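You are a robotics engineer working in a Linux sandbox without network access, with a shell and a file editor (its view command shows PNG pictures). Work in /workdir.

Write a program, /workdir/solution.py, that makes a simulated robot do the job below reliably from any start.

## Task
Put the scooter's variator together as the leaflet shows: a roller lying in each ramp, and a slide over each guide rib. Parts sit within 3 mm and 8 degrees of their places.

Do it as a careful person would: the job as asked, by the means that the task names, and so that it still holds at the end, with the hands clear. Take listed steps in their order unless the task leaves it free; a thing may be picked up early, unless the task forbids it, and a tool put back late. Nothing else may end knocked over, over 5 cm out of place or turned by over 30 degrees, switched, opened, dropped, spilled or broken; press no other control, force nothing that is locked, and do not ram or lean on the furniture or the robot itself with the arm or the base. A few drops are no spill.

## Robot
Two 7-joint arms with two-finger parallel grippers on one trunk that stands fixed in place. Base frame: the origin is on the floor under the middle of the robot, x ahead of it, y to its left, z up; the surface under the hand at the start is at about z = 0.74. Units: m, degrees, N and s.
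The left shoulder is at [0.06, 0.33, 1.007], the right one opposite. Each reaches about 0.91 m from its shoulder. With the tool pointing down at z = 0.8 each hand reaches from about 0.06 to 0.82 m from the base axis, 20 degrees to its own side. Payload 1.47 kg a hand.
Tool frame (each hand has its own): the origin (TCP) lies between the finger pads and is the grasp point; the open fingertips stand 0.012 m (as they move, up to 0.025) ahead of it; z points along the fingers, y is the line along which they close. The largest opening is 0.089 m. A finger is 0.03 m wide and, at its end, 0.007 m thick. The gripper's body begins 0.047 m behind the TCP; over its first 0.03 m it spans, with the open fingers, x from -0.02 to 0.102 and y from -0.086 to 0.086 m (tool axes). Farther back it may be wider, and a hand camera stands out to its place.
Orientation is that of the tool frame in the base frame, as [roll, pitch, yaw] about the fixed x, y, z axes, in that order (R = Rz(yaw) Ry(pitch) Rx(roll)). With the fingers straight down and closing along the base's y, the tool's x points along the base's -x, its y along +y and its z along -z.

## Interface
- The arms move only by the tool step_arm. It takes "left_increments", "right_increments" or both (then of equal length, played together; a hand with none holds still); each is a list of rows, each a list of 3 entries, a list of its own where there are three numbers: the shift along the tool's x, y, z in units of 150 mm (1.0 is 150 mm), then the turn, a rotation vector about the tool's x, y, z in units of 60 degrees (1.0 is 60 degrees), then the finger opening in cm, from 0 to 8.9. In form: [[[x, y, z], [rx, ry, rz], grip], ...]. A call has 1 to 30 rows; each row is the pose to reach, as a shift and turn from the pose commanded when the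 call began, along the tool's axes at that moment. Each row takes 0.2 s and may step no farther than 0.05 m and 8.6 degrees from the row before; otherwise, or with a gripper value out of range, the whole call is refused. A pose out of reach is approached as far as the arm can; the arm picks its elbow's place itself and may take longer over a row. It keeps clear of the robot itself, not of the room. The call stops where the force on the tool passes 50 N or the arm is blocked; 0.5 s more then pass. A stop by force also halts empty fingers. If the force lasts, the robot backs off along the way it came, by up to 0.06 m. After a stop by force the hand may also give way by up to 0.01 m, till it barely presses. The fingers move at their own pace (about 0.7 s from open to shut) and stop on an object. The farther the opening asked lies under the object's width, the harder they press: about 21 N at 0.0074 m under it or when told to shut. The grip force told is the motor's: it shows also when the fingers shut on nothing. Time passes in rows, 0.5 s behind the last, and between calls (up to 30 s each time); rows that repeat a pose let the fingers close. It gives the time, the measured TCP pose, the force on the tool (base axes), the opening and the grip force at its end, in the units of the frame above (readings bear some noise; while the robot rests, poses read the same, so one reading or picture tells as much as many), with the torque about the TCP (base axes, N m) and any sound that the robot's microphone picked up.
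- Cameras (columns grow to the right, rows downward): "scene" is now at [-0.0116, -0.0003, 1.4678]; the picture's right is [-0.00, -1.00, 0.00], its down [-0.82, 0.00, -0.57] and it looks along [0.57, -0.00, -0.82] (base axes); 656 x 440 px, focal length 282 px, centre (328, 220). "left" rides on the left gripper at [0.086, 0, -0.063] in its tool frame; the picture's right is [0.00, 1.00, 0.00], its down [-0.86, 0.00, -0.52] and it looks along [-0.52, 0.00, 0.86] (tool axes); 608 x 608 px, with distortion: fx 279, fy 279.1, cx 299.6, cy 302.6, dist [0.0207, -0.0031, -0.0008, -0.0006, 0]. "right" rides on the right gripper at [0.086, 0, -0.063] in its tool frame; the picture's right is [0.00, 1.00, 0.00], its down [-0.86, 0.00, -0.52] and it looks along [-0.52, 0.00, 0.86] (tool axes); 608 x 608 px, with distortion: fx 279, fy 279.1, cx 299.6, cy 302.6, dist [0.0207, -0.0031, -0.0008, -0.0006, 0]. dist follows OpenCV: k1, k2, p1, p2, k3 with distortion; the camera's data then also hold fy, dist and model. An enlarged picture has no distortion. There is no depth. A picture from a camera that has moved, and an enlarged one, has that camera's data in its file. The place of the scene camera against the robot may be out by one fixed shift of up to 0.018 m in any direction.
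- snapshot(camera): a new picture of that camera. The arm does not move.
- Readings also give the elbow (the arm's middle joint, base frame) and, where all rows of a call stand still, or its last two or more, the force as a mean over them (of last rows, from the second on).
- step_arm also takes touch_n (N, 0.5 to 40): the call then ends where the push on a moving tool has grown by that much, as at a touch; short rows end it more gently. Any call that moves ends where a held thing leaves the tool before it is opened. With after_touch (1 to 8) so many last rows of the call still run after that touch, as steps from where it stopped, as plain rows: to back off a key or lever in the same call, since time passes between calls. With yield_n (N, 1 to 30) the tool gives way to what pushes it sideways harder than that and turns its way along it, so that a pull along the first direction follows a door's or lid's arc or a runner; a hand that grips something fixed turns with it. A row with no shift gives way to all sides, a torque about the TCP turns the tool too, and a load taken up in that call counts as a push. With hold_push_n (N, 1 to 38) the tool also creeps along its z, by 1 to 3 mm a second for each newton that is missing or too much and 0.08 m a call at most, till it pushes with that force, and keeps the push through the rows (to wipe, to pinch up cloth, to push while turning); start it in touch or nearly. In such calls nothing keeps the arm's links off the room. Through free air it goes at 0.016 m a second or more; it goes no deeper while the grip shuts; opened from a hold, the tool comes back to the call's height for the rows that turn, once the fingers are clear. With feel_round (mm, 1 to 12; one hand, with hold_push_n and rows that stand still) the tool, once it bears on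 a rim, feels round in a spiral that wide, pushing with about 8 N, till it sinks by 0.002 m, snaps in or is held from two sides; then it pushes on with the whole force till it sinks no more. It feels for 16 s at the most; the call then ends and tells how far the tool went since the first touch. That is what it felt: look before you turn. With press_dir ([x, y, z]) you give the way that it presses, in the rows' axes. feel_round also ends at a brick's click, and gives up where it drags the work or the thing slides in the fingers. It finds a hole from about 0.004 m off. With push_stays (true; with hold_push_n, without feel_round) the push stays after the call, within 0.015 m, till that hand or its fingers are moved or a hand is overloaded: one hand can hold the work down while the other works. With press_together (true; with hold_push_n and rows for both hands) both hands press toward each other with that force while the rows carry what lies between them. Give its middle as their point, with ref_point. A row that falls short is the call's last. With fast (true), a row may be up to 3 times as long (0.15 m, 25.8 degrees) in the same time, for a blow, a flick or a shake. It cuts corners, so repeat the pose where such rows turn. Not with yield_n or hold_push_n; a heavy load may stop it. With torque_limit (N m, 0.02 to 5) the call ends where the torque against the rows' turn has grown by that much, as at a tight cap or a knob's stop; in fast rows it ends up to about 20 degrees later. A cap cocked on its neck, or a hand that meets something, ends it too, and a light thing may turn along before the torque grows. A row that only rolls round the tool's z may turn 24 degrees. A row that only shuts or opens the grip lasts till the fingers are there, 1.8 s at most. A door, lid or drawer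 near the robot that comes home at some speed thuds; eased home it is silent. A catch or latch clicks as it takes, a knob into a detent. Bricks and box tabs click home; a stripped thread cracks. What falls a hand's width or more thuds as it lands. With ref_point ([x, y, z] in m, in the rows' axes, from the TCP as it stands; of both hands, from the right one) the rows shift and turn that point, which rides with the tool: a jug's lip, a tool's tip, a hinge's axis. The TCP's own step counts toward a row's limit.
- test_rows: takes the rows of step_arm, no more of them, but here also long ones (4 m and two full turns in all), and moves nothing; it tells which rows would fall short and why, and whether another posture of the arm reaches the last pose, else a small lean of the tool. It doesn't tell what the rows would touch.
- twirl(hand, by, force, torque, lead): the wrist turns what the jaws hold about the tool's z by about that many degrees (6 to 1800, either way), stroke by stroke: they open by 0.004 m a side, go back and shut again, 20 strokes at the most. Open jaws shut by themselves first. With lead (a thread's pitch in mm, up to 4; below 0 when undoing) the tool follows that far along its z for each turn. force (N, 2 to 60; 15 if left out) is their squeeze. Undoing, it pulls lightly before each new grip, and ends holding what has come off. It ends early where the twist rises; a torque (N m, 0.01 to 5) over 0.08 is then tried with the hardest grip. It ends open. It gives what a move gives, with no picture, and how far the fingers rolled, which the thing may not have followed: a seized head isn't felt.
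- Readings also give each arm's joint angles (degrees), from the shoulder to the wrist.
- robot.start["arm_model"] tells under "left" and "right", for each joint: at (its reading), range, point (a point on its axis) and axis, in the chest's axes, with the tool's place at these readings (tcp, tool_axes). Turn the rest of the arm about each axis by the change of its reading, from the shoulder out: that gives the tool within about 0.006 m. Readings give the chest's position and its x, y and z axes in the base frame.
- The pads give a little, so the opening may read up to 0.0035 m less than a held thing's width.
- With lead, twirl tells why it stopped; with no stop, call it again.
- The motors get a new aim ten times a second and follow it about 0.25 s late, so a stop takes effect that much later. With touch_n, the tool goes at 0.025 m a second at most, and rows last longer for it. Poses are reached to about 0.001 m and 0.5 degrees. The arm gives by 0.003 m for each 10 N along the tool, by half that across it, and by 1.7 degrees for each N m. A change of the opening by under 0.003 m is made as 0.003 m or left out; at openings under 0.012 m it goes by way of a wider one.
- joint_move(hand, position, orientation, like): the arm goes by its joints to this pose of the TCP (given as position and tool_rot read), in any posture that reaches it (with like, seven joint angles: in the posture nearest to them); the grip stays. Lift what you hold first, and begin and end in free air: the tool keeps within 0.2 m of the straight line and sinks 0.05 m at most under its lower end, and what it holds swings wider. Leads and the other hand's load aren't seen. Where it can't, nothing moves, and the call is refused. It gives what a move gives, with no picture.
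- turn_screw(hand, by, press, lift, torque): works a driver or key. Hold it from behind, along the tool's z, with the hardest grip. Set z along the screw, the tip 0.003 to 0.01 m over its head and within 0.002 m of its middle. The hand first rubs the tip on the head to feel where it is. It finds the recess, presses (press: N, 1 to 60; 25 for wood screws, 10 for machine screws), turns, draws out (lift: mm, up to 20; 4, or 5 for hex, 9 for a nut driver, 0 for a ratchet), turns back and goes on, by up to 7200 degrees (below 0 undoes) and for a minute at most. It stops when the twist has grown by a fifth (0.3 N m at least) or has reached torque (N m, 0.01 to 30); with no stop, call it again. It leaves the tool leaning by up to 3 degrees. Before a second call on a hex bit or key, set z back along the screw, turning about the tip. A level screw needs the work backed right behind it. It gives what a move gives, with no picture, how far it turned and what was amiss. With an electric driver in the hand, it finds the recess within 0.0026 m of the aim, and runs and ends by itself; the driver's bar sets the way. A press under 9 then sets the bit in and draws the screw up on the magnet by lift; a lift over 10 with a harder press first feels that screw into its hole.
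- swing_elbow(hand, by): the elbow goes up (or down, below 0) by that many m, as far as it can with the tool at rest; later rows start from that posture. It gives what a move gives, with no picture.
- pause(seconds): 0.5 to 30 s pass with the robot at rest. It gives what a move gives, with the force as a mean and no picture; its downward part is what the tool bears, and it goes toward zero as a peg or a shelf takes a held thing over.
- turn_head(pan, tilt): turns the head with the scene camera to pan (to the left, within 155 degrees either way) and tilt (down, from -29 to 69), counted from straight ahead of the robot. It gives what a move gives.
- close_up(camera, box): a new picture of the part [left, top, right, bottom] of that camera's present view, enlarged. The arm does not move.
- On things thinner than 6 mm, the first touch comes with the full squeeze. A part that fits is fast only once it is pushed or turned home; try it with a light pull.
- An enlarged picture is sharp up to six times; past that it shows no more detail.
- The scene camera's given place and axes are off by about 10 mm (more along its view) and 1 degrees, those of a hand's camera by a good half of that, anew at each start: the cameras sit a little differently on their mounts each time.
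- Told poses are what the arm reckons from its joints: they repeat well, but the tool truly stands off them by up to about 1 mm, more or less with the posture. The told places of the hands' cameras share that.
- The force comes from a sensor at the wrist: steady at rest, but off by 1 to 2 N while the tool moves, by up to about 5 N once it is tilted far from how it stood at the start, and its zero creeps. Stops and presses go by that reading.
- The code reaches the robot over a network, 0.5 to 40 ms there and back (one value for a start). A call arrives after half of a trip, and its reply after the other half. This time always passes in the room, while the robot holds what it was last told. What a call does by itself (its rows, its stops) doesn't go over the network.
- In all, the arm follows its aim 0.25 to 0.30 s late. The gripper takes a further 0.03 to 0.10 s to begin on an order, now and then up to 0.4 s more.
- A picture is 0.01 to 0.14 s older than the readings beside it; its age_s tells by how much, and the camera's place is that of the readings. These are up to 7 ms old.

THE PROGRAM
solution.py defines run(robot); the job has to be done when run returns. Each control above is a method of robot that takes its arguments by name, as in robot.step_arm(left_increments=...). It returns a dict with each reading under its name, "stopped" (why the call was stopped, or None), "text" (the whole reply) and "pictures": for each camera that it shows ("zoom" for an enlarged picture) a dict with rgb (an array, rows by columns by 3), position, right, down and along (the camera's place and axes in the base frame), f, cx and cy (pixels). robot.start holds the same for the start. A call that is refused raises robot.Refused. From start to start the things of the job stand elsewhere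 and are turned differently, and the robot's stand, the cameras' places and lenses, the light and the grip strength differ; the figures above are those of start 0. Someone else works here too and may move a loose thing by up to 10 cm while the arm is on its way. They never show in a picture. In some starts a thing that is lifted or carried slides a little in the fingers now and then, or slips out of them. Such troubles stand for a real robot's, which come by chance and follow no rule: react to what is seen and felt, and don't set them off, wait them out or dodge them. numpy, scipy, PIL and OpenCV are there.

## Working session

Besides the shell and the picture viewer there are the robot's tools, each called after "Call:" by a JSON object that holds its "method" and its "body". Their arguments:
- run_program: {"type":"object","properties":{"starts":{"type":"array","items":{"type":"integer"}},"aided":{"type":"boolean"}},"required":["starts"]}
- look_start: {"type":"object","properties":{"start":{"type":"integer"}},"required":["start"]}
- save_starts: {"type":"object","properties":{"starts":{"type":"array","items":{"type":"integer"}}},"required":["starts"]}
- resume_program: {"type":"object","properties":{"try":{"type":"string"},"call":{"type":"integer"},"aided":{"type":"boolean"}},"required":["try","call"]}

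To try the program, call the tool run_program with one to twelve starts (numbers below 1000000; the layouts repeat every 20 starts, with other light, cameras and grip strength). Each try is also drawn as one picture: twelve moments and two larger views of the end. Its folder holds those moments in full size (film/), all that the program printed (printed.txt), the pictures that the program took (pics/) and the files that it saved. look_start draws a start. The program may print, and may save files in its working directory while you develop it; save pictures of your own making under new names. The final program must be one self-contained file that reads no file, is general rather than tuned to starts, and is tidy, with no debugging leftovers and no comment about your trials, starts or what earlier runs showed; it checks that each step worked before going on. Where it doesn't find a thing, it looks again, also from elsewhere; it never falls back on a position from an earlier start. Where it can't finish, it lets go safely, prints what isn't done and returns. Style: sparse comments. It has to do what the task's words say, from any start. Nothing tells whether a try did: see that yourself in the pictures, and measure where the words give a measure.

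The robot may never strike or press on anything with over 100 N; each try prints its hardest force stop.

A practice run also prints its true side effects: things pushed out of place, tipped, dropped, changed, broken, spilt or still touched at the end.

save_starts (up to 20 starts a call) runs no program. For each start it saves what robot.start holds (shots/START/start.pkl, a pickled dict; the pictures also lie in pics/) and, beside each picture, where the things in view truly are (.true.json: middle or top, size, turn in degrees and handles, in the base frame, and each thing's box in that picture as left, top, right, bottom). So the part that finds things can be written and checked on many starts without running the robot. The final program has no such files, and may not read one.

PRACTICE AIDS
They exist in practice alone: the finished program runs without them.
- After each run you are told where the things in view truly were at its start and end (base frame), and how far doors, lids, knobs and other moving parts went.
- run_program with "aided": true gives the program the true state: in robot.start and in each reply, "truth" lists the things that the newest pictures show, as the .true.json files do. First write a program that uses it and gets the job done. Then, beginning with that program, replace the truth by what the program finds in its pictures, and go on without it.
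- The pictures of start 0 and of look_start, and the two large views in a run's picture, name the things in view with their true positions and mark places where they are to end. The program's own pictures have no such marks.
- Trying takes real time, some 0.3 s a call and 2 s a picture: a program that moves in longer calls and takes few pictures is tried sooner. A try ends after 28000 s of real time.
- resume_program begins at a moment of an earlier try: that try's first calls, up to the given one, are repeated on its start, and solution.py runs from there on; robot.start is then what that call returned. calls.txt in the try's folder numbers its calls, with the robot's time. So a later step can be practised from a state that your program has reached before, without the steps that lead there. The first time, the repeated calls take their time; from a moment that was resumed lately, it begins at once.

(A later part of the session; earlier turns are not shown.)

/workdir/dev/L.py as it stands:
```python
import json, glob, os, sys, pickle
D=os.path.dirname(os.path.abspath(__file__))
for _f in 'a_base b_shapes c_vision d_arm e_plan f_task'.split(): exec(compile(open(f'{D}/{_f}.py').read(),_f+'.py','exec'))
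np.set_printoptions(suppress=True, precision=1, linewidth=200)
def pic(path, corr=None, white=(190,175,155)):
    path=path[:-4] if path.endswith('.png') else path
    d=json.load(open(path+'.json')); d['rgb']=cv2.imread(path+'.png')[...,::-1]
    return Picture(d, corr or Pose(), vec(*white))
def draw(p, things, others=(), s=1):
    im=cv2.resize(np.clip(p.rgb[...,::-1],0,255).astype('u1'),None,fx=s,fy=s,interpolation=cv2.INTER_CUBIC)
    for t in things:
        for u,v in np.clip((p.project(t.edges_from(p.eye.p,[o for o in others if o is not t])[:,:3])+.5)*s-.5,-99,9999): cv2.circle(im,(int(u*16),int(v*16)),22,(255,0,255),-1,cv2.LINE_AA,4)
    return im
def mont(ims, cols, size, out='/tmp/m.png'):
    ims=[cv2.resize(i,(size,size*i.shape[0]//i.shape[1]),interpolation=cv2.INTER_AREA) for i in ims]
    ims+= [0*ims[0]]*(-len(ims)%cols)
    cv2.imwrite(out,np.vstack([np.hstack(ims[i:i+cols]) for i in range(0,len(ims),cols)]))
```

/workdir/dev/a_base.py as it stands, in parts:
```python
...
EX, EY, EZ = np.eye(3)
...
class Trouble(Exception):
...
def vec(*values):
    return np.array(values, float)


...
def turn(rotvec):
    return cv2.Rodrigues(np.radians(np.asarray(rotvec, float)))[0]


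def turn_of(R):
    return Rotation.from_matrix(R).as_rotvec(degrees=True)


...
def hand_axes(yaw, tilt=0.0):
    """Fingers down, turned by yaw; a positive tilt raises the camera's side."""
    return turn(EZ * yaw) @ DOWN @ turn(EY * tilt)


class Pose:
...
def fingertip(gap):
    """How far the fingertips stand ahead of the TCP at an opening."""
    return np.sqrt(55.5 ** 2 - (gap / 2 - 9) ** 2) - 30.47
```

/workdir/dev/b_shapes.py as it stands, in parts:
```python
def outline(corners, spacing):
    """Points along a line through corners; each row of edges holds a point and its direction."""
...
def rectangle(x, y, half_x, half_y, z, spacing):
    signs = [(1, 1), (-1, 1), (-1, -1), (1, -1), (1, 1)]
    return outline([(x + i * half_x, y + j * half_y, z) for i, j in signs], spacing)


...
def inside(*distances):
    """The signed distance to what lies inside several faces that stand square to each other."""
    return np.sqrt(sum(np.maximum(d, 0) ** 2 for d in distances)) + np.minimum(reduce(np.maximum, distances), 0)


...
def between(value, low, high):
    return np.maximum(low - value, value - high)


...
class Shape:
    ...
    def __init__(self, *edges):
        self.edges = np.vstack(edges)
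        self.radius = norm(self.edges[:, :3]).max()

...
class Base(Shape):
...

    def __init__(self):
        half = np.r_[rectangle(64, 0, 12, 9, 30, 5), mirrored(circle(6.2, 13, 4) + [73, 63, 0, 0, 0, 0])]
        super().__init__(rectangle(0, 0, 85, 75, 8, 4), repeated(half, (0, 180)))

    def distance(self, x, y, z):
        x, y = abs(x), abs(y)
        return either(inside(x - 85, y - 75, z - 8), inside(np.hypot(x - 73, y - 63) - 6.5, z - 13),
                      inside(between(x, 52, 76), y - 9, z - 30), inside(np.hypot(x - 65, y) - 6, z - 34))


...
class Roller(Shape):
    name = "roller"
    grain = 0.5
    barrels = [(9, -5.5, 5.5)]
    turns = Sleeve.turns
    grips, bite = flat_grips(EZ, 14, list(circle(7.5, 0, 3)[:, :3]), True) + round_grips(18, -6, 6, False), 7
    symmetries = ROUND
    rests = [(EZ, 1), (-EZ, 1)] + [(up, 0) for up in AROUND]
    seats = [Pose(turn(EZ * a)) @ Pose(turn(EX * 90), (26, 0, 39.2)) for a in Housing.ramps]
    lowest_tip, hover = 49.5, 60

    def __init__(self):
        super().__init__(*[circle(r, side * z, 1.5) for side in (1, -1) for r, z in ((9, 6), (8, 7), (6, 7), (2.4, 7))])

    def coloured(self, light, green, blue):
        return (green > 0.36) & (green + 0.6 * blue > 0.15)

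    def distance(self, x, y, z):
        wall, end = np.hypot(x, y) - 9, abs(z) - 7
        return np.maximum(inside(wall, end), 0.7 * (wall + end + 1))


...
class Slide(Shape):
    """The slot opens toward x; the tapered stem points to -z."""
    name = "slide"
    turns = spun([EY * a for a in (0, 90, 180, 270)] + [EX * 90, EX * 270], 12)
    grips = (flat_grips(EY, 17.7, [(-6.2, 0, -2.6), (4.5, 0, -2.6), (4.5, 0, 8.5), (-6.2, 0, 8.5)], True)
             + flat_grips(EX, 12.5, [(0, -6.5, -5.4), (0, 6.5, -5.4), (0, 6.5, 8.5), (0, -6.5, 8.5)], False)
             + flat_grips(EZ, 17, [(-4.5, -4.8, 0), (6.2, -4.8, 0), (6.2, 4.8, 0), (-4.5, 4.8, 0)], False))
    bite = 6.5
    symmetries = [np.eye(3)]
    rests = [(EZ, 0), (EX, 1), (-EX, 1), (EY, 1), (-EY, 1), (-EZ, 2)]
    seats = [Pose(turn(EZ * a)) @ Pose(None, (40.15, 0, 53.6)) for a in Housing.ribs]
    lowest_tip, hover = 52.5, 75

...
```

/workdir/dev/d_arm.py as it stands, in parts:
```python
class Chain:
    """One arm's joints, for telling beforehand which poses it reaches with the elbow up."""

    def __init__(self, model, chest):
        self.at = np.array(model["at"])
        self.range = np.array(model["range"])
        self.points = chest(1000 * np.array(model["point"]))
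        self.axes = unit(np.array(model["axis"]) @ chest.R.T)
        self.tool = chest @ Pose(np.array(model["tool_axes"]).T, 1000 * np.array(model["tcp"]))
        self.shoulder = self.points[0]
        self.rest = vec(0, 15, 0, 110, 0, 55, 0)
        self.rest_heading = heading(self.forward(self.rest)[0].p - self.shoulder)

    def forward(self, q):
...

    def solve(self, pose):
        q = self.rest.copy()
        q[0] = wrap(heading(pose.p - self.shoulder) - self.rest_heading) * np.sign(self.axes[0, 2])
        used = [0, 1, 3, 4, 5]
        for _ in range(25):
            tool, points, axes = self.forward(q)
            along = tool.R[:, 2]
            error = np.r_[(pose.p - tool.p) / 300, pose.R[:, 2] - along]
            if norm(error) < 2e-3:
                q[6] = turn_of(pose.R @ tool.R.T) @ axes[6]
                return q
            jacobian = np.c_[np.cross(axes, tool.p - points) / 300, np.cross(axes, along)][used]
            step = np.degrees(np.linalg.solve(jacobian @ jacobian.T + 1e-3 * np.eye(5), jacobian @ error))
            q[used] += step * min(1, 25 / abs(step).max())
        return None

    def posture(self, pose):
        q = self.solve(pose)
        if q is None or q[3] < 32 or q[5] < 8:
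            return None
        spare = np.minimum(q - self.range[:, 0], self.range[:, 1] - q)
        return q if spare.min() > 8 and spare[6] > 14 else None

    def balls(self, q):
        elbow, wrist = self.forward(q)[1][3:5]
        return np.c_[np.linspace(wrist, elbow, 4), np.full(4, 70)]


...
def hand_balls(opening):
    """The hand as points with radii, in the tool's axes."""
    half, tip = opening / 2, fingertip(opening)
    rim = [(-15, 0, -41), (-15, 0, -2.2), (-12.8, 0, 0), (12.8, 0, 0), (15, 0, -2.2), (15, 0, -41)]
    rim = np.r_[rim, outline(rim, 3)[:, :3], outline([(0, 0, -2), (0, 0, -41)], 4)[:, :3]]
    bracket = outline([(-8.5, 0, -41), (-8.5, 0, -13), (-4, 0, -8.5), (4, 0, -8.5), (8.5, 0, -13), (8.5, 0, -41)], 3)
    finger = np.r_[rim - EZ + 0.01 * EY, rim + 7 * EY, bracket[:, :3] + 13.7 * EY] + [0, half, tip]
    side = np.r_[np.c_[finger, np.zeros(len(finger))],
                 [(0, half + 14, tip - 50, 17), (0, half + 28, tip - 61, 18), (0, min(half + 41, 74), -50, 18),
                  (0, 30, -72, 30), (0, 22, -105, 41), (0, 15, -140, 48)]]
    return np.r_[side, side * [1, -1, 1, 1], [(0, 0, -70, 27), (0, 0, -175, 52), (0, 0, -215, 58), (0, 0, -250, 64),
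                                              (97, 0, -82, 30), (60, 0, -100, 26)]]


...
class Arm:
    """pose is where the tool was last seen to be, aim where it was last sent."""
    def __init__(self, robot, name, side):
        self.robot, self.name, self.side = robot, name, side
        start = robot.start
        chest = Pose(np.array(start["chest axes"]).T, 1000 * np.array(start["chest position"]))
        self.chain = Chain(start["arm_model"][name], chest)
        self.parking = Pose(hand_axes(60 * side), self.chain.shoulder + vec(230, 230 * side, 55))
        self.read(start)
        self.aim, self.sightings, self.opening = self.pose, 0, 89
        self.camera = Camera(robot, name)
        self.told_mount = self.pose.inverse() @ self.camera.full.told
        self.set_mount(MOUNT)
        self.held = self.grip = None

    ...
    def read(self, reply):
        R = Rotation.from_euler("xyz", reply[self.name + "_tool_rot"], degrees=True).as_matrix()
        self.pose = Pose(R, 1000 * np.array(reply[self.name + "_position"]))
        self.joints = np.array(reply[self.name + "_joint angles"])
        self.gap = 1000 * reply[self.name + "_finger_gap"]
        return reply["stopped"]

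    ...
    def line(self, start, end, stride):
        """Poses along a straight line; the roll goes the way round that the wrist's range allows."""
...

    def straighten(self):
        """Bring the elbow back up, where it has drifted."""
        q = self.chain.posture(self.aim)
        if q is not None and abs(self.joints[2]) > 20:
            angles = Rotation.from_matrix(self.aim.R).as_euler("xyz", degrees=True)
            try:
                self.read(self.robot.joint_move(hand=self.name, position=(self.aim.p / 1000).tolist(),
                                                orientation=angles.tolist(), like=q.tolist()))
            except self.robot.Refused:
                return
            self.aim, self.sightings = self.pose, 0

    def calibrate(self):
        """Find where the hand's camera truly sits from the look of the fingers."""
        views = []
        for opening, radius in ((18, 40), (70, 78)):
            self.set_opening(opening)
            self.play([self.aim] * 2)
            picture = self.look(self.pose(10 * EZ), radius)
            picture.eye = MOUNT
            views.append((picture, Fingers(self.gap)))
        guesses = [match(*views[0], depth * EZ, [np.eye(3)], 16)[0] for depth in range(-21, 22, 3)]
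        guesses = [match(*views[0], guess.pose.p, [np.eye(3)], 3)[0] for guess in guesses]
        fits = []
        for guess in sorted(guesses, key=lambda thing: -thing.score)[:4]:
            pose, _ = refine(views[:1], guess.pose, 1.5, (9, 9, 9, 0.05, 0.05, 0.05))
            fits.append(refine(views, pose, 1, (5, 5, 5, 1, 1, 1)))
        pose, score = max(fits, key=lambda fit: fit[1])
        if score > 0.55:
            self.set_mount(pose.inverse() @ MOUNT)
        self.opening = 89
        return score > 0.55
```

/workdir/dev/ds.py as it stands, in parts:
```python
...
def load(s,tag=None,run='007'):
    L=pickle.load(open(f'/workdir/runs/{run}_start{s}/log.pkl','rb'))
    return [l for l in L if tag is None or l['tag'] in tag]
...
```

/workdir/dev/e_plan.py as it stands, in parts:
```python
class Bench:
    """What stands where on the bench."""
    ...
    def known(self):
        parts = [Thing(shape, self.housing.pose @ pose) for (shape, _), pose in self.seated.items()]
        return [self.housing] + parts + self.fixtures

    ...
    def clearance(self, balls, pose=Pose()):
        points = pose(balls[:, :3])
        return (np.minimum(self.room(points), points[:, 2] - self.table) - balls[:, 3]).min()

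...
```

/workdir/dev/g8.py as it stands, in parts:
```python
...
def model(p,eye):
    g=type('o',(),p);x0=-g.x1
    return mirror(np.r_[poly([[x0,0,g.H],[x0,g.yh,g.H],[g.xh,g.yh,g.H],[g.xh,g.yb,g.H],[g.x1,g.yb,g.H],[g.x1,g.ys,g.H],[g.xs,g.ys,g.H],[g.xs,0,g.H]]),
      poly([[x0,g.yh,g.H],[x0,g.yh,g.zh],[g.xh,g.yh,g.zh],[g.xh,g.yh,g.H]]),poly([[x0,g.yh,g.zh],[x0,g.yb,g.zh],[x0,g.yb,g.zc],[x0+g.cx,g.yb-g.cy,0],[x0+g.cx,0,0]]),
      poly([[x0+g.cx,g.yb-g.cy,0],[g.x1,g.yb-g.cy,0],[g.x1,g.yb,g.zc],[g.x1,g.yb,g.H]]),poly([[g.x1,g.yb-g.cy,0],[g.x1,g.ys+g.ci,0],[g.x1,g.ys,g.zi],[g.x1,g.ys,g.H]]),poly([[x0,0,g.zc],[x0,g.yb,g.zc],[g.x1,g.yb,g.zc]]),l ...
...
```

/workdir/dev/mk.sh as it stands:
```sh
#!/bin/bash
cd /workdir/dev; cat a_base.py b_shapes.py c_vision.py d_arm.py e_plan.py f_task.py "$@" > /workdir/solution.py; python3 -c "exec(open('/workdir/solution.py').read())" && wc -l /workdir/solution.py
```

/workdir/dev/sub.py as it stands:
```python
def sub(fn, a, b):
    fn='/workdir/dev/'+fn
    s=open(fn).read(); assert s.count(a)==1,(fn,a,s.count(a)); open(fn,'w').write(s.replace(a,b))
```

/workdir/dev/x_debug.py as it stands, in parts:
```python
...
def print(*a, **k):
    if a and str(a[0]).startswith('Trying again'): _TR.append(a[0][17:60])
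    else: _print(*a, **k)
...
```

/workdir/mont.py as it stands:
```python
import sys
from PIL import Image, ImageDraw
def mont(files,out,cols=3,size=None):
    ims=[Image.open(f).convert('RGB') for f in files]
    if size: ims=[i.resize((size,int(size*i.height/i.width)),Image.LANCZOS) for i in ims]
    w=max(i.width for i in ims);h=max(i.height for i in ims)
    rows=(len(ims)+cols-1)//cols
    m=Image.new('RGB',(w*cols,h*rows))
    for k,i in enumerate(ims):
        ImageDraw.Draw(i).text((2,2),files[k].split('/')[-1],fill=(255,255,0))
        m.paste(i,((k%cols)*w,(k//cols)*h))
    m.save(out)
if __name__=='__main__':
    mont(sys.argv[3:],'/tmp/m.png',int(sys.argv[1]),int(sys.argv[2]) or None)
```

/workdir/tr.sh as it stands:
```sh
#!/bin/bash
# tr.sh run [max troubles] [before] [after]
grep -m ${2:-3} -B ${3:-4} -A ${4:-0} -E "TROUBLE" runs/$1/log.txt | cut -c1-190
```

```bash
cd /workdir; sed -n '74,83p;93,103p;110,135p;140,165p' runs/010_start4/log.txt | grep -v "inspect held" | cut -c1-150; python3 mont.py 5 320 runs/010_start9/f09[689]* runs/010_start9/f10[5-8]_conf* runs/010_start4/f11[4-9]* runs/010_start4/f12[0-6]_conf*
```

```text
[96 c77]   plan put a roller down cost14.6 0.0s [460.9  41.6 766.8] yaw-210 tilt0 roll0 seatFalse clr3.0
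[98 c77]     inspect s0.82 c0.8 d [-0.2  0.1 -0.2] [ 0.   0.1 -0. ]
[98 c77]   plan put a roller down cost14.0 0.0s [461.   41.5 767. ] yaw-210 tilt0 roll0 seatFalse clr3.2
[100 c77]   STOP stopped in row 11 (left hand): the force on the tool changed by as much as was asked; the commanded pose now lies on the row's line, 
[100 c77] feel left1.2 err[ 0.5 -1.1 -0.4] F[0.0, 0.3, 0.2] q[ 36.  23.  -0. 123.   0.  34.   6.]
[101 c77] set_opening 22 gap21.6 F[0.0, 0.1, 0.1] sq0.1
[103 c77]   plan look there cost5.7 0.0s left [472.   38.8 864.3] yaw-200 tilt0 roll0
[105 c78]     examine Roller [450.3  47.1 747.5] up[-0.0, 1.0, -0.0] yaw60 s0.92 c1.0 d [-0.7  0.6  0.1] 
[116 c83]     inspect s0.76 c1.0 d [-0.4 -0.9 -0.9] [ 0. -0. -0.]
[117 c84]     refit_h s0.85  d [-0.5 -0.2  0.1] [ 0. -0. -0.]
[117 c84]   plan put a roller down cost2.5 0.0s [623.4  43.8 813.3] yaw-120 tilt-0 roll-0 seatTrue clr2.4
[119 c84] feel left0.0 err[ 0.8  0.1 -0.4] F[0.1, 0.1, -0.2] q[ 36.  42. -12.  84.  10.  56.  81.]
[120 c84] set_opening 18 gap18.4 F[0.0, 0.0, 0.0] sq0.0
[123 c84]     confirm s0.21 c1.0 d [-0.1  0.1 -0. ] [-0.4 -0.6 -3.8]
[123 c84]   plan look there cost7.1 0.1s left [616.4  37.2 896.6] yaw-140 tilt15 roll0
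[125 c85]     refit_h s0.89  d [-0.4  0.1  0. ] [-0. -0. -0.]
[126 c85]     confirm s0.53 c0.9 d [-0.1 -0.1  0. ] [ 0.   0.  -3.3]
[126 c86]     examine Roller [621.9  43.  780.9] up[0.0, 0.97, 0.23] yaw60 s0.90 c1.0 d [-1.2  0.2  2.9] 
[129 c92]   plan take a roller cost13.2 4.0s left [613.8  43.5 810. ] yaw-120 tilt30 roll13 w14 open22 clr1.4
[131 c92]     pick s0.95 c1.0 d [0.5 0.1 0.2] [0.  0.  0.3]
[133 c92] feel left0.0 err[ 0.5 -0.3 -0.6] F[0.3, -0.1, -0.3] q[ 61.  40. -30. 100. -21.  38. 118.]
[134 c92] set_opening 6 gap15.9 F[-0.1, -2.5, -0.3] sq18.7
[135 c92] set_opening 22 gap21.6 F[0.3, -0.1, -0.2] sq0.0
[136 c92] TROUBLE the fingers missed a roller
[136 c92]   plan look there cost7.6 0.0s left [727.3 185.  864.6] yaw-80 tilt0 roll0
[138 c93]     examine Roller [729.7 162.1 747.9] up[-0.0, 1.0, -0.0] yaw142 s0.94 c1.0 d [-1.5 -0.9  0.2] 
[138 c95]   plan take a roller cost4.9 2.4s left [729.7 162.1 773.5] yaw-38 tilt0 roll0 w14 open22 clr3.1
[140 c95]     pick s0.94 c1.0 d [0.  0.2 0.1] [-0.   0.  -0.1]
[142 c95] feel left0.0 err[ 1.1 -0.2  0.1] F[0.0, -0.1, -0.3] q[ 27.  61. -23.  59.  23.  64. 147.]
[143 c95] set_opening 6 gap14.0 F[0.1, 0.0, -0.1] sq17.8
[145 c95]     inspect s0.79 c1.0 d [ 0.6 -0.2 -1.7] [0. 0. 0.]
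[145 c95]   plan put a roller down cost3.7 0.0s [649.   88.8 813.5] yaw-120 tilt-0 roll0 seatTrue clr1.6
[147 c96]     inspect s0.75 c1.0 d [-0.3 -0.6 -0.5] [-0.  0.  0.]
[148 c96]     refit_h s0.83  d [-0.8 -0.2  0.1] [ 0.  0. -0.]
[148 c96]   plan put a roller down cost2.6 0.0s [663.1  65.5 813.3] yaw-180 tilt-0 roll-0 seatTrue clr1.7
[150 c96]     inspect s0.79 c1.0 d [-0. -0. -0.] [0. 0. 0.]
[151 c97]     refit_h s0.84  d [-0.6  0.5  0.1] [-0.  -0.  -0.1]
[151 c97]   plan put a roller down cost2.1 0.0s [663.4  66.2 813.4] yaw-180 tilt-0 roll0 seatTrue clr1.7
[153 c97] feel left0.0 err[ 0.9 -0.3  2.4] F[-2.8, 1.1, 4.6] q[23. 47.  1. 74. -1. 59. 24.]
[154 c97] set_opening 18 gap18.0 F[-0.2, 0.0, 0.1] sq0.0
[157 c97]     confirm s0.96 c1.0 d [-0.1  0.1  0.1] [ 0.4 -0.  -1.4]
[161 c99]     pick s0.96 c1.0 d [ 0.  -0.2  0. ] [ 0.   0.  -0.3]
[163 c99] feel left0.0 err[ 0.6 -0.2  0.3] F[0.1, 0.1, -0.1] q[ 0. 60. -2. 58.  2. 62.  5.]
[164 c99] set_opening 6 gap14.0 F[0.4, -0.1, 0.0] sq14.6
[166 c99]     inspect s0.86 c1.0 d [ 0.1 -0.  -0.5] [-0. -0. -0.]
[166 c99]   plan put a roller down cost5.9 0.0s [649.   88.4 813.4] yaw-120 tilt-0 roll0 seatTrue clr1.8
[167 c99]   STOP stopped in row 11 (left hand): the held thing left the tool; the commanded pose is now the measured one
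[167 c99]   SOUND thud
[167 c99] TROUBLE the left arm was stopped: stopped in row 11 (left hand): the held thing left the tool; the commanded pose is now the measured one
[168 c99] set_opening 6 gap6.4 F[0.3, 0.1, 0.0] sq0.0
[168 c99]   plan look there cost7.1 0.0s left [708.8 204.1 865.6] yaw-140 tilt0 roll0
[170 c104] scan Slide [ 419. -163.  747.] 0.89; Plate [ 724. -153.  750.] 0.87; Slide [ 617. -247.  747.] 0.86; Slide [930. 311. 748.] 0.83; Roller [6
[170 c104]   plan look there cost6.4 0.0s left [531.2  -1.6 864.6] yaw-160 tilt0 roll0
[172 c104]     examine Roller [510.9  -8.3 747.6] up[-0.0, 1.0, 0.02] yaw3 s0.91 c1.0 d [ 0.7  1.  -0.1] 
[172 c108]   plan take a roller cost4.9 3.9s left [510.9  -8.3 772. ] yaw-177 tilt0 roll0 w14 open26 clr6.0
[174 c108]     pick s0.96 c1.0 d [0.2 0.5 0.2] [-0.  -0.  -0.5]
[176 c108] feel left0.0 err[ 0.8 -0.5 -0.4] F[0.0, 0.3, 0.2] q[ 34.  33.   4. 105.  -3.  42.  42.]
[177 c108] set_opening 6 gap14.0 F[0.2, 0.1, 0.3] sq16.2
[179 c108]     inspect s0.93 c1.0 d [-0.1 -0.   0.1] [-0. -0. -0.]
[179 c108]   plan put a roller down cost4.8 0.0s [649.1  88.6 813.4] yaw-120 tilt-0 roll0 seatTrue clr1.7
[181 c109]     inspect s0.77 c1.0 d [-0.4 -1.1 -1.2] [-0.  0.  0.]
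[182 c109]     refit_h s0.83  d [-0.7 -0.2  0. ] [ 0.   0.  -0.1]
[182 c109]   plan put a roller down cost3.2 0.0s [648.5  86.5 813.3] yaw60 tilt-0 roll0 seatTrue clr1.9
[185 c109]     inspect s0.76 c1.0 d [ 0.3  0.5 -0.5] [-0.  0. -0.]
```

View /tmp/m.png

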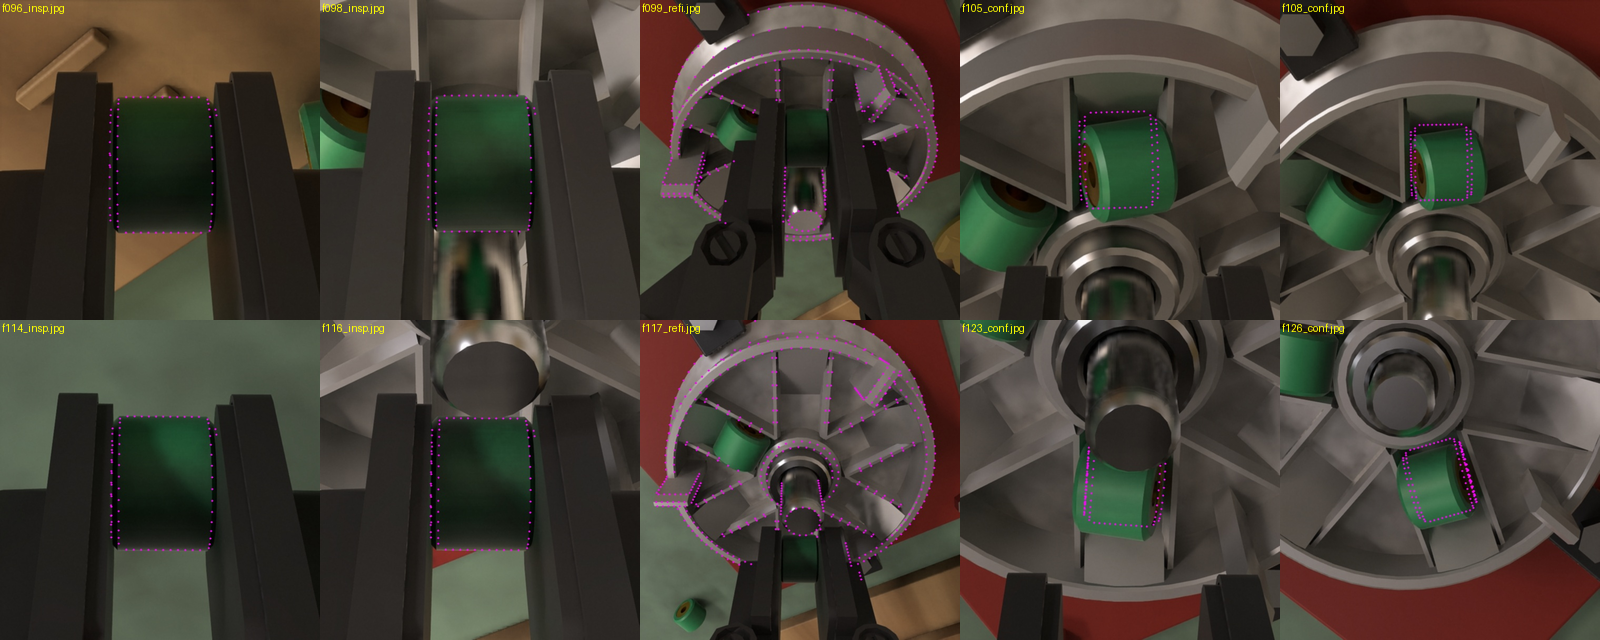

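```bash
cd /workdir/dev
cat > u2.py <<'E'
from L import *
class R: pass
def mk(n):
    r=R(); r.start=pickle.load(open(f'../shots/{n}/start.pkl','rb')); return [Arm(r,'left',1),Arm(r,'right',-1)]
def follow(ch,q,poses,w=np.ones(7)):
    q=q.copy()
    for P in poses:
        for _ in range(4):
            t,pts,ax=ch.forward(q)
            e=np.r_[(P.p-t.p)/300,np.radians(turn_of(P.R@t.R.T))]
            J=np.c_[np.cross(ax,t.p-pts)/300,ax].T*w
            q+=w*np.degrees(np.linalg.pinv(J)@e)
    return q
if __name__=='__main__':
  arms=mk(4)
  for a,g in zip(arms,([7.4,-40.8,-36.8,128.1,-23.2,86.7,-140.8],[24.5,-50.9,-44.5,126.7,-33.1,94,-129.7])):
    print(a.joints, follow(a.chain,a.joints,a.line(a.pose,a.parking,10)),np.array(g),sep='\n')
  a=arms[0]
  print(follow(a.chain,vec(20.1,17.5,-1.4,105,-0.3,87.5,-1.1),a.line(Pose(hand_axes(160,-30),(450,200,900)),Pose(hand_axes(20),(450,100,900)),10)),[17.3,1.6,13.3,126.8,-0.7,51.8,-128.7])
E
python3 u2.py; cd ..; ./tr.sh 010_start6 2 4; grep -m1 -B3 "NO PLAN take a slide" runs/010_start2/log.txt | cut -c1-160; grep -m1 -B4 "missed" runs/010_start2/log.txt | cut -c1-160;grep -A4 -m1 survey runs/010_start2/log.txt
```

```text
[  39.4  -16.1  -14.6  120.2   -4.1   75.4 -153.6]
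[   7.   -40.5  -36.6  128.   -22.8   86.7 -141. ]
[   7.4  -40.8  -36.8  128.1  -23.2   86.7 -140.8]
[  60.   -24.2  -21.8  119.4   -8.8   83.3 -139. ]
[  24.9  -51.2  -44.6  126.6  -33.3   94.1 -129.5]
[  24.5  -50.9  -44.5  126.7  -33.1   94.  -129.7]
[  18.     1.5   12.6  126.8   -0.4   51.7 -129.1] [17.3, 1.6, 13.3, 126.8, -0.7, 51.8, -128.7]
[53 c48]     examine Sleeve [ 458.6 -189.9  752.1] up[0.0, 1.0, 0.0] yaw93 s0.80 c1.0 d [-0.7  0.   0.4] 
[53 c51]   plan take a sleeve cost11.0 2.8s left [ 426.1 -191.8  763.9] yaw-177 tilt75 roll-0 w24 open36 clr4.0
[53 c52]   plan get there cost5.2 1.0s 2 z882
[54 c54]   plan get there cost4.0 1.2s 2 z1062
[57 c54] TROUBLE the left arm was stopped: the hand fell short
[57 c54]   plan look there cost6.1 0.0s right [ 437.6 -182.3  869. ] yaw-20 tilt0 roll0
[57 c55]   plan get there cost4.7 0.9s 3 z926
[59 c55] TROUBLE the left arm was stopped: the hand fell short
[283 c131]   plan look there cost11.9 1.5s left [740.8 309.  862.2] yaw-40 tilt0 roll0
[283 c132]   plan get there cost5.2 0.9s 2 z956
[286 c133]     examine Slide [758.5 297.7 744.9] up[0.32, 0.01, 0.95] yaw-89 s0.65 c1.0 d [ 0.6  3.  -0.4] 
[286 c136]   NO PLAN take a slide 2.1s
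[90 c68]     pick s0.96 c1.0 d [-0.3 -0.   0.2] [-0.  -0.   0.5]
[92 c68] feel left0.0 err[ 0.9 -0.1 -0.2] F[0.5, -0.3, -0.2] q[  15.   15.  -24.  137.   12.   30. -138.]
[93 c68] set_opening 6 gap5.1 F[0.6, -0.3, -0.2] sq0.0
[94 c68] set_opening 26 gap25.9 F[0.4, -0.3, -0.1] sq0.0
[95 c68] TROUBLE the fingers missed a roller
[41 c42] survey 
   Leaflet [734.2  85.9 741.1] up[0.88, -0.0, 0.47] yaw4 s0.83
   Base [586.1  64.8 739. ] up[-0.0, -0.0, 1.0] yaw90 s0.00
   Board [ 556.8 -169.9  739. ] up[0.0, 0.0, 1.0] yaw-81 s0.90
   Board [536.2 277.6 739. ] up[-0.0, 0.0, 1.0] yaw-94 s0.73
```

```bash
cd /workdir; grep -A20 -m1 survey runs/010_start2/log.txt | grep Slide;  grep -E "examine Slide" runs/010_start2/log.txt | cut -c1-100 | head -6; python3 -c "
import json,glob
for n in range(20):
  for f in glob.glob(f'shots/{n}/pics/*.true.json'):
    d=json.load(open(f)); d=d if isinstance(d,list) else d.get('things',d)
    l=[t for t in d if t['name']=='leaflet']
    if l: print(n,l[0]['centre'],l[0]['yaw'],end='; '); break
"; cd runs/010_start2; python3 ../../mont.py 4 400 f28[0-9]_exam.jpg $(ls pics/*scene.png | tail -1)
```

```text
   Slide [ 515.1 -175.2  755.8] up[0.0, -0.0, 1.0] yaw130 s0.83
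   Slide [835.7 323.3 748.2] up[0.0, -0.99, 0.13] yaw15 s0.83
   Slide [466.8 157.  747.5] up[0.0, -0.0, 1.0] yaw166 s0.82
   Slide [ 713.1 -175.   747.5] up[-0.0, -0.0, -1.0] yaw-110 s0.82
[228 c107]     examine Slide [466.1 157.3 748.1] up[0.01, -0.01, 1.0] yaw165 s0.94 c1.0 d [-0.7  0.3
[251 c111]     examine Slide [ 515.3 -175.   757.1] up[-0.01, -0.0, 1.0] yaw130 s0.93 c1.0 d [0.2 0.
[273 c115]     examine Slide [ 712.3 -173.   747.4] up[-0.01, 0.01, -1.0] yaw-113 s0.86 c0.7 d [-0.8
[279 c122]     examine Slide [836.7 316.3 748.9] up[-0.0, 0.95, 0.3] yaw1 s0.33 c0.0 d [ 1.1 -7.   0
[282 c124]     examine Slide [836.5 313.8 748.2] up[0.0, -1.0, 0.05] yaw-179 s0.31 c0.0 d [ 0.8 -9.5
[286 c133]     examine Slide [758.5 297.7 744.9] up[0.32, 0.01, 0.95] yaw-89 s0.65 c1.0 d [ 0.6  3. 
3 [0.745, 0.003, 0.873] -91.0; 12 [0.712, -0.083, 0.873] -88.0; 13 [0.673, -0.099, 0.873] -89.0; 16 [0.663, -0.03, 0.873] -92.0; 17 [0.662, 0.042, 0.873] -90.0; 19 [0.712, -0.021, 0.873] -89.0; 
```

View /tmp/m.png

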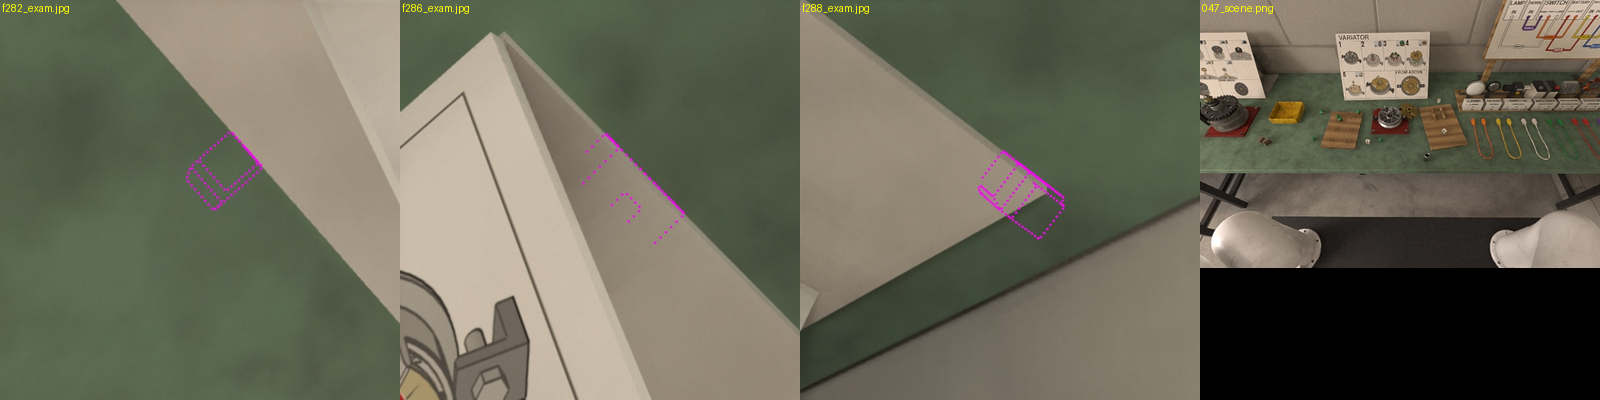

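```bash
cd /workdir/dev; mkdir -p old; cp ?_*.py old/; python3 - <<'E'
from sub import sub
# shapes
sub('b_shapes.py','rectangle(64, 0, 12, 9, 30, 5)','rectangle(65, 0, 13, 9, 30, 5)')
sub('b_shapes.py','inside(between(x, 52, 76), y - 9, z - 30), inside(np.hypot(x - 65, y) - 6, z - 34))','inside(between(x, 52, 78), y - 9, z - 30), inside(np.hypot(x - 65, y) - 6.5, z - 35))')
sub('b_shapes.py','''    def __init__(self):
        super().__init__(rectangle(148.5, 0, 148.5, 210, 0, 12))

    def distance(self, x, y, z):
        return inside(between(x, 0, 297), abs(y) - 210, between(z, -100, 0))''','''    def __init__(self, margin=0):
        self.margin = margin
        super().__init__(rectangle(148.5, 0, 148.5, 210, 0, 12))

    def distance(self, x, y, z):
        return inside(between(x, 0, 297), abs(y) - 210 - 2 * self.margin, between(z, -190, 0)) - self.margin''')
sub('b_shapes.py','''    lowest_tip, hover = 49.5, 60
''','''    # Leaning outward, the fingers dip between spindle, sleeve and rib and bring the roller down between the walls.
    hands = [Pose(turn(-90 * EX)) @ Pose(turn(16 * EY) @ hand_axes(yaw), (-7, 0, 8.4)) @ Pose(None, -fingertip(14) * EZ)
             for yaw in (0, 180)]
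''')
sub('b_shapes.py','''    name = "slide"
''','''    name = "slide"
    fill = 0.35
''')
# arm
sub('d_arm.py','''for telling beforehand which poses it reaches with the elbow up."""''','''for telling beforehand where it reaches and in which posture."""''')
sub('d_arm.py','''        self.range = np.array(model["range"])
''','''        self.range = np.array(model["range"])
        self.range[3] = 24, 176
''')
sub('d_arm.py','''    def solve(self, pose):
        q =''','''    def solve(self, pose):
        """The joint angles for a pose with the elbow up."""
        q =''')
sub('d_arm.py','''    def posture(self, pose):
        q = self.solve(pose)
        if q is None or q[3] < 32 or q[5] < 8:
            return None
        spare = np.minimum(q - self.range[:, 0], self.range[:, 1] - q)
        return q if spare.min() > 8 and spare[6] > 14 else None

    def balls(self, q):
        elbow, wrist = self.forward(q)[1][3:5]
        return np.c_[np.linspace(wrist, elbow, 4), np.full(4, 70)]
''','''    def follow(self, q, poses):
        """The joint angles that the arm drifts through when it is led along poses."""
        postures = []
        for pose in poses:
            for _ in range(2):
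                tool, points, axes = self.forward(q)
                error = np.r_[(pose.p - tool.p) / 300, np.radians(turn_of(pose.R @ tool.R.T))]
                jacobian = np.c_[np.cross(axes, tool.p - points) / 300, axes]
                q = q + np.degrees(jacobian @ np.linalg.solve(jacobian.T @ jacobian + 1e-4 * np.eye(6), error))
            postures.append(q)
        return np.array(postures)

    def spare(self, q):
        """How far joint angles stay from their limits and from the wrist's dead point."""
        dead = np.hypot(q[..., 5], 0.5 * (abs(q[..., 4]) - 90)) - 8
        return min((q - self.range[:, 0]).min(), (self.range[:, 1] - q).min(), dead.min())

    def posture(self, pose):
        q = self.solve(pose)
        return q if q is not None and self.spare(q) > 8 else None

    def balls(self, q):
        elbow, wrist = self.forward(q)[1][3:5]
        return np.c_[np.linspace(wrist, elbow, 6), np.full(6, 62)]
''')
sub('d_arm.py','''    bracket = outline([(-8.5, 0, -41), (-8.5, 0, -13), (-4, 0, -8.5), (4, 0, -8.5), (8.5, 0, -13), (8.5, 0, -41)], 3)
    finger = np.r_[rim - EZ + 0.01 * EY, rim + 7 * EY, bracket[:, :3] + 13.7 * EY] + [0, half, tip]''','''    bracket = [(-8.2, 0, -41), (-8.2, 0, -8.5), (8.2, 0, -8.5), (8.2, 0, -41)]
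    bracket = np.r_[bracket, outline(bracket, 3)[:, :3]]
    finger = np.r_[rim - EZ, rim + 3.5 * EY, rim + 7 * EY, bracket + 11 * EY, bracket + 14 * EY] + [0, half, tip]''')
sub('d_arm.py','hand_axes(60 * side), self.chain','hand_axes(90 * side), self.chain')
s=open('d_arm.py').read()
i=s.index('    def straighten(self):'); j=s.index('    def calibrate(self):')
s=s[:i]+'''    def jump(self, pose, posture):
        """Go by the joints; tells whether the robot was willing."""
        angles = Rotation.from_matrix(pose.R).as_euler("xyz", degrees=True)
        try:
            stopped = self.read(self.robot.joint_move(hand=self.name, position=(pose.p / 1000).tolist(),
                                                      orientation=angles.tolist(), like=posture.tolist()))
        except self.robot.Refused:
            return False
        self.aim, self.sightings = self.pose, 0
        if stopped:
            raise Trouble(f"the {self.name} arm was stopped: {stopped}")
        return True

'''+s[j:]
open('d_arm.py','w').write(s)
E
cat > u3.py <<'E'
from u2 import *
arms=mk(3); a=arms[1]
for q in ([-6,93,64,115,-34,-18,-65],[64,64,17,72,-52,116,157],[67,60,17,81,-61,107,154]):
    t,p,_=a.chain.forward(vec(*q)); print(t.p,p[3],p[4],p[6])
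b=Bench(Pose(None,(500,0,740))); b.seated[SLEEVE,0]=SLEEVE.seats[0]
for k in (1,5): b.seated[ROLLER,k]=ROLLER.seats[k]
seat=b.housing.pose@ROLLER.seats[0]
for tilt in (12,16,20):
  for z in (7.4,8.4,9.4):
    print(tilt,z,[round(min(b.clearance(hand_balls(o),seat@Pose(turn(-90*EX))@Pose(turn(tilt*EY)@hand_axes(0),(x,0,z))@Pose(None,-fingertip(14)*EZ)) for o in (14,16.4)),1).item() for x in np.arange(-9,-4.9,.5)])
T=seat@ROLLER.hands[0]
for t in b.known(): print(type(t.shape).__name__,[t.distance(T(hand_balls(o)[:,:3])).min().round(2) for o in (14,16.4)])
E
python3 u3.py; cd ..; grep -h "inspect s" runs/010*/log.txt | awk '{gsub(/[\[\]]/," "); if (($7*$7+$8*$8+$9*$9)>4 || $10*$10+$11*$11+$12*$12>9) print}' | head -20
```

```text
[352.1 253.8 789.2] [ 354.9 -313.3  968.7] [305.1   2.  822.3] [364.7 109.7 828.2]
[337.7  44.5 776.8] [ 171.3  -66.6 1090.3] [218.1 230.8 909.6] [276.6 175.4 816.4]
[340.2  76.1 769.3] [ 154.9  -67.1 1110. ] [171.9 217.4 904.9] [245.6 184.1 811.9]
12 7.4 [0.5, 0.7, 0.5, 0.4, 0.5, 0.7, 0.9, 1.1, 1.0]
12 8.4 [0.6, 0.8, 1.1, 1.3, 1.1, 1.3, 1.6, 1.6, 1.1]
12 9.4 [0.6, 0.8, 1.1, 1.3, 1.6, 1.9, 2.2, 1.8, 1.3]
16 7.4 [0.5, 0.7, 0.7, 0.5, 0.6, 0.8, 0.8, 0.4, 0.1]
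16 8.4 [0.8, 1.0, 1.3, 1.4, 1.3, 1.5, 1.1, 0.8, 0.4]
16 9.4 [0.8, 1.0, 1.3, 1.6, 1.9, 1.8, 1.4, 0.9, 0.4]
20 7.4 [0.5, 0.7, 0.8, 0.7, 0.7, 0.2, -0.2, -0.4, -0.7]
20 8.4 [1.1, 1.3, 1.5, 1.5, 1.0, 0.5, 0.2, -0.0, -0.3]
20 9.4 [1.1, 1.3, 1.6, 1.7, 1.3, 0.9, 0.6, 0.2, -0.2]
Housing [np.float64(1.88), np.float64(2.33)]
Sleeve [np.float64(3.07), np.float64(3.47)]
Roller [np.float64(2.04), np.float64(1.29)]
Roller [np.float64(2.04), np.float64(1.29)]
 88 c61      inspect s0.70 c1.0 d   0.1 -1.5 -1.7   -0. -0. -0. 
 88 c61      inspect s0.70 c1.0 d   0.1 -1.5 -1.7   -0. -0. -0. 
 106 c67      inspect s0.77 c1.0 d   0.5 -1.2 -1.7    0. -0. -0. 
 164 c85      inspect s0.84 c1.0 d   1.3  1.8 -2.3   0.  0.  0.1 
 201 c115      inspect s0.80 c1.0 d   0.4  0.5 -1.9    0. -0.  0. 
 115 c88      inspect s0.50 c0.3 d   6.7  0.3 -0.2    0. -0.  0. 
```

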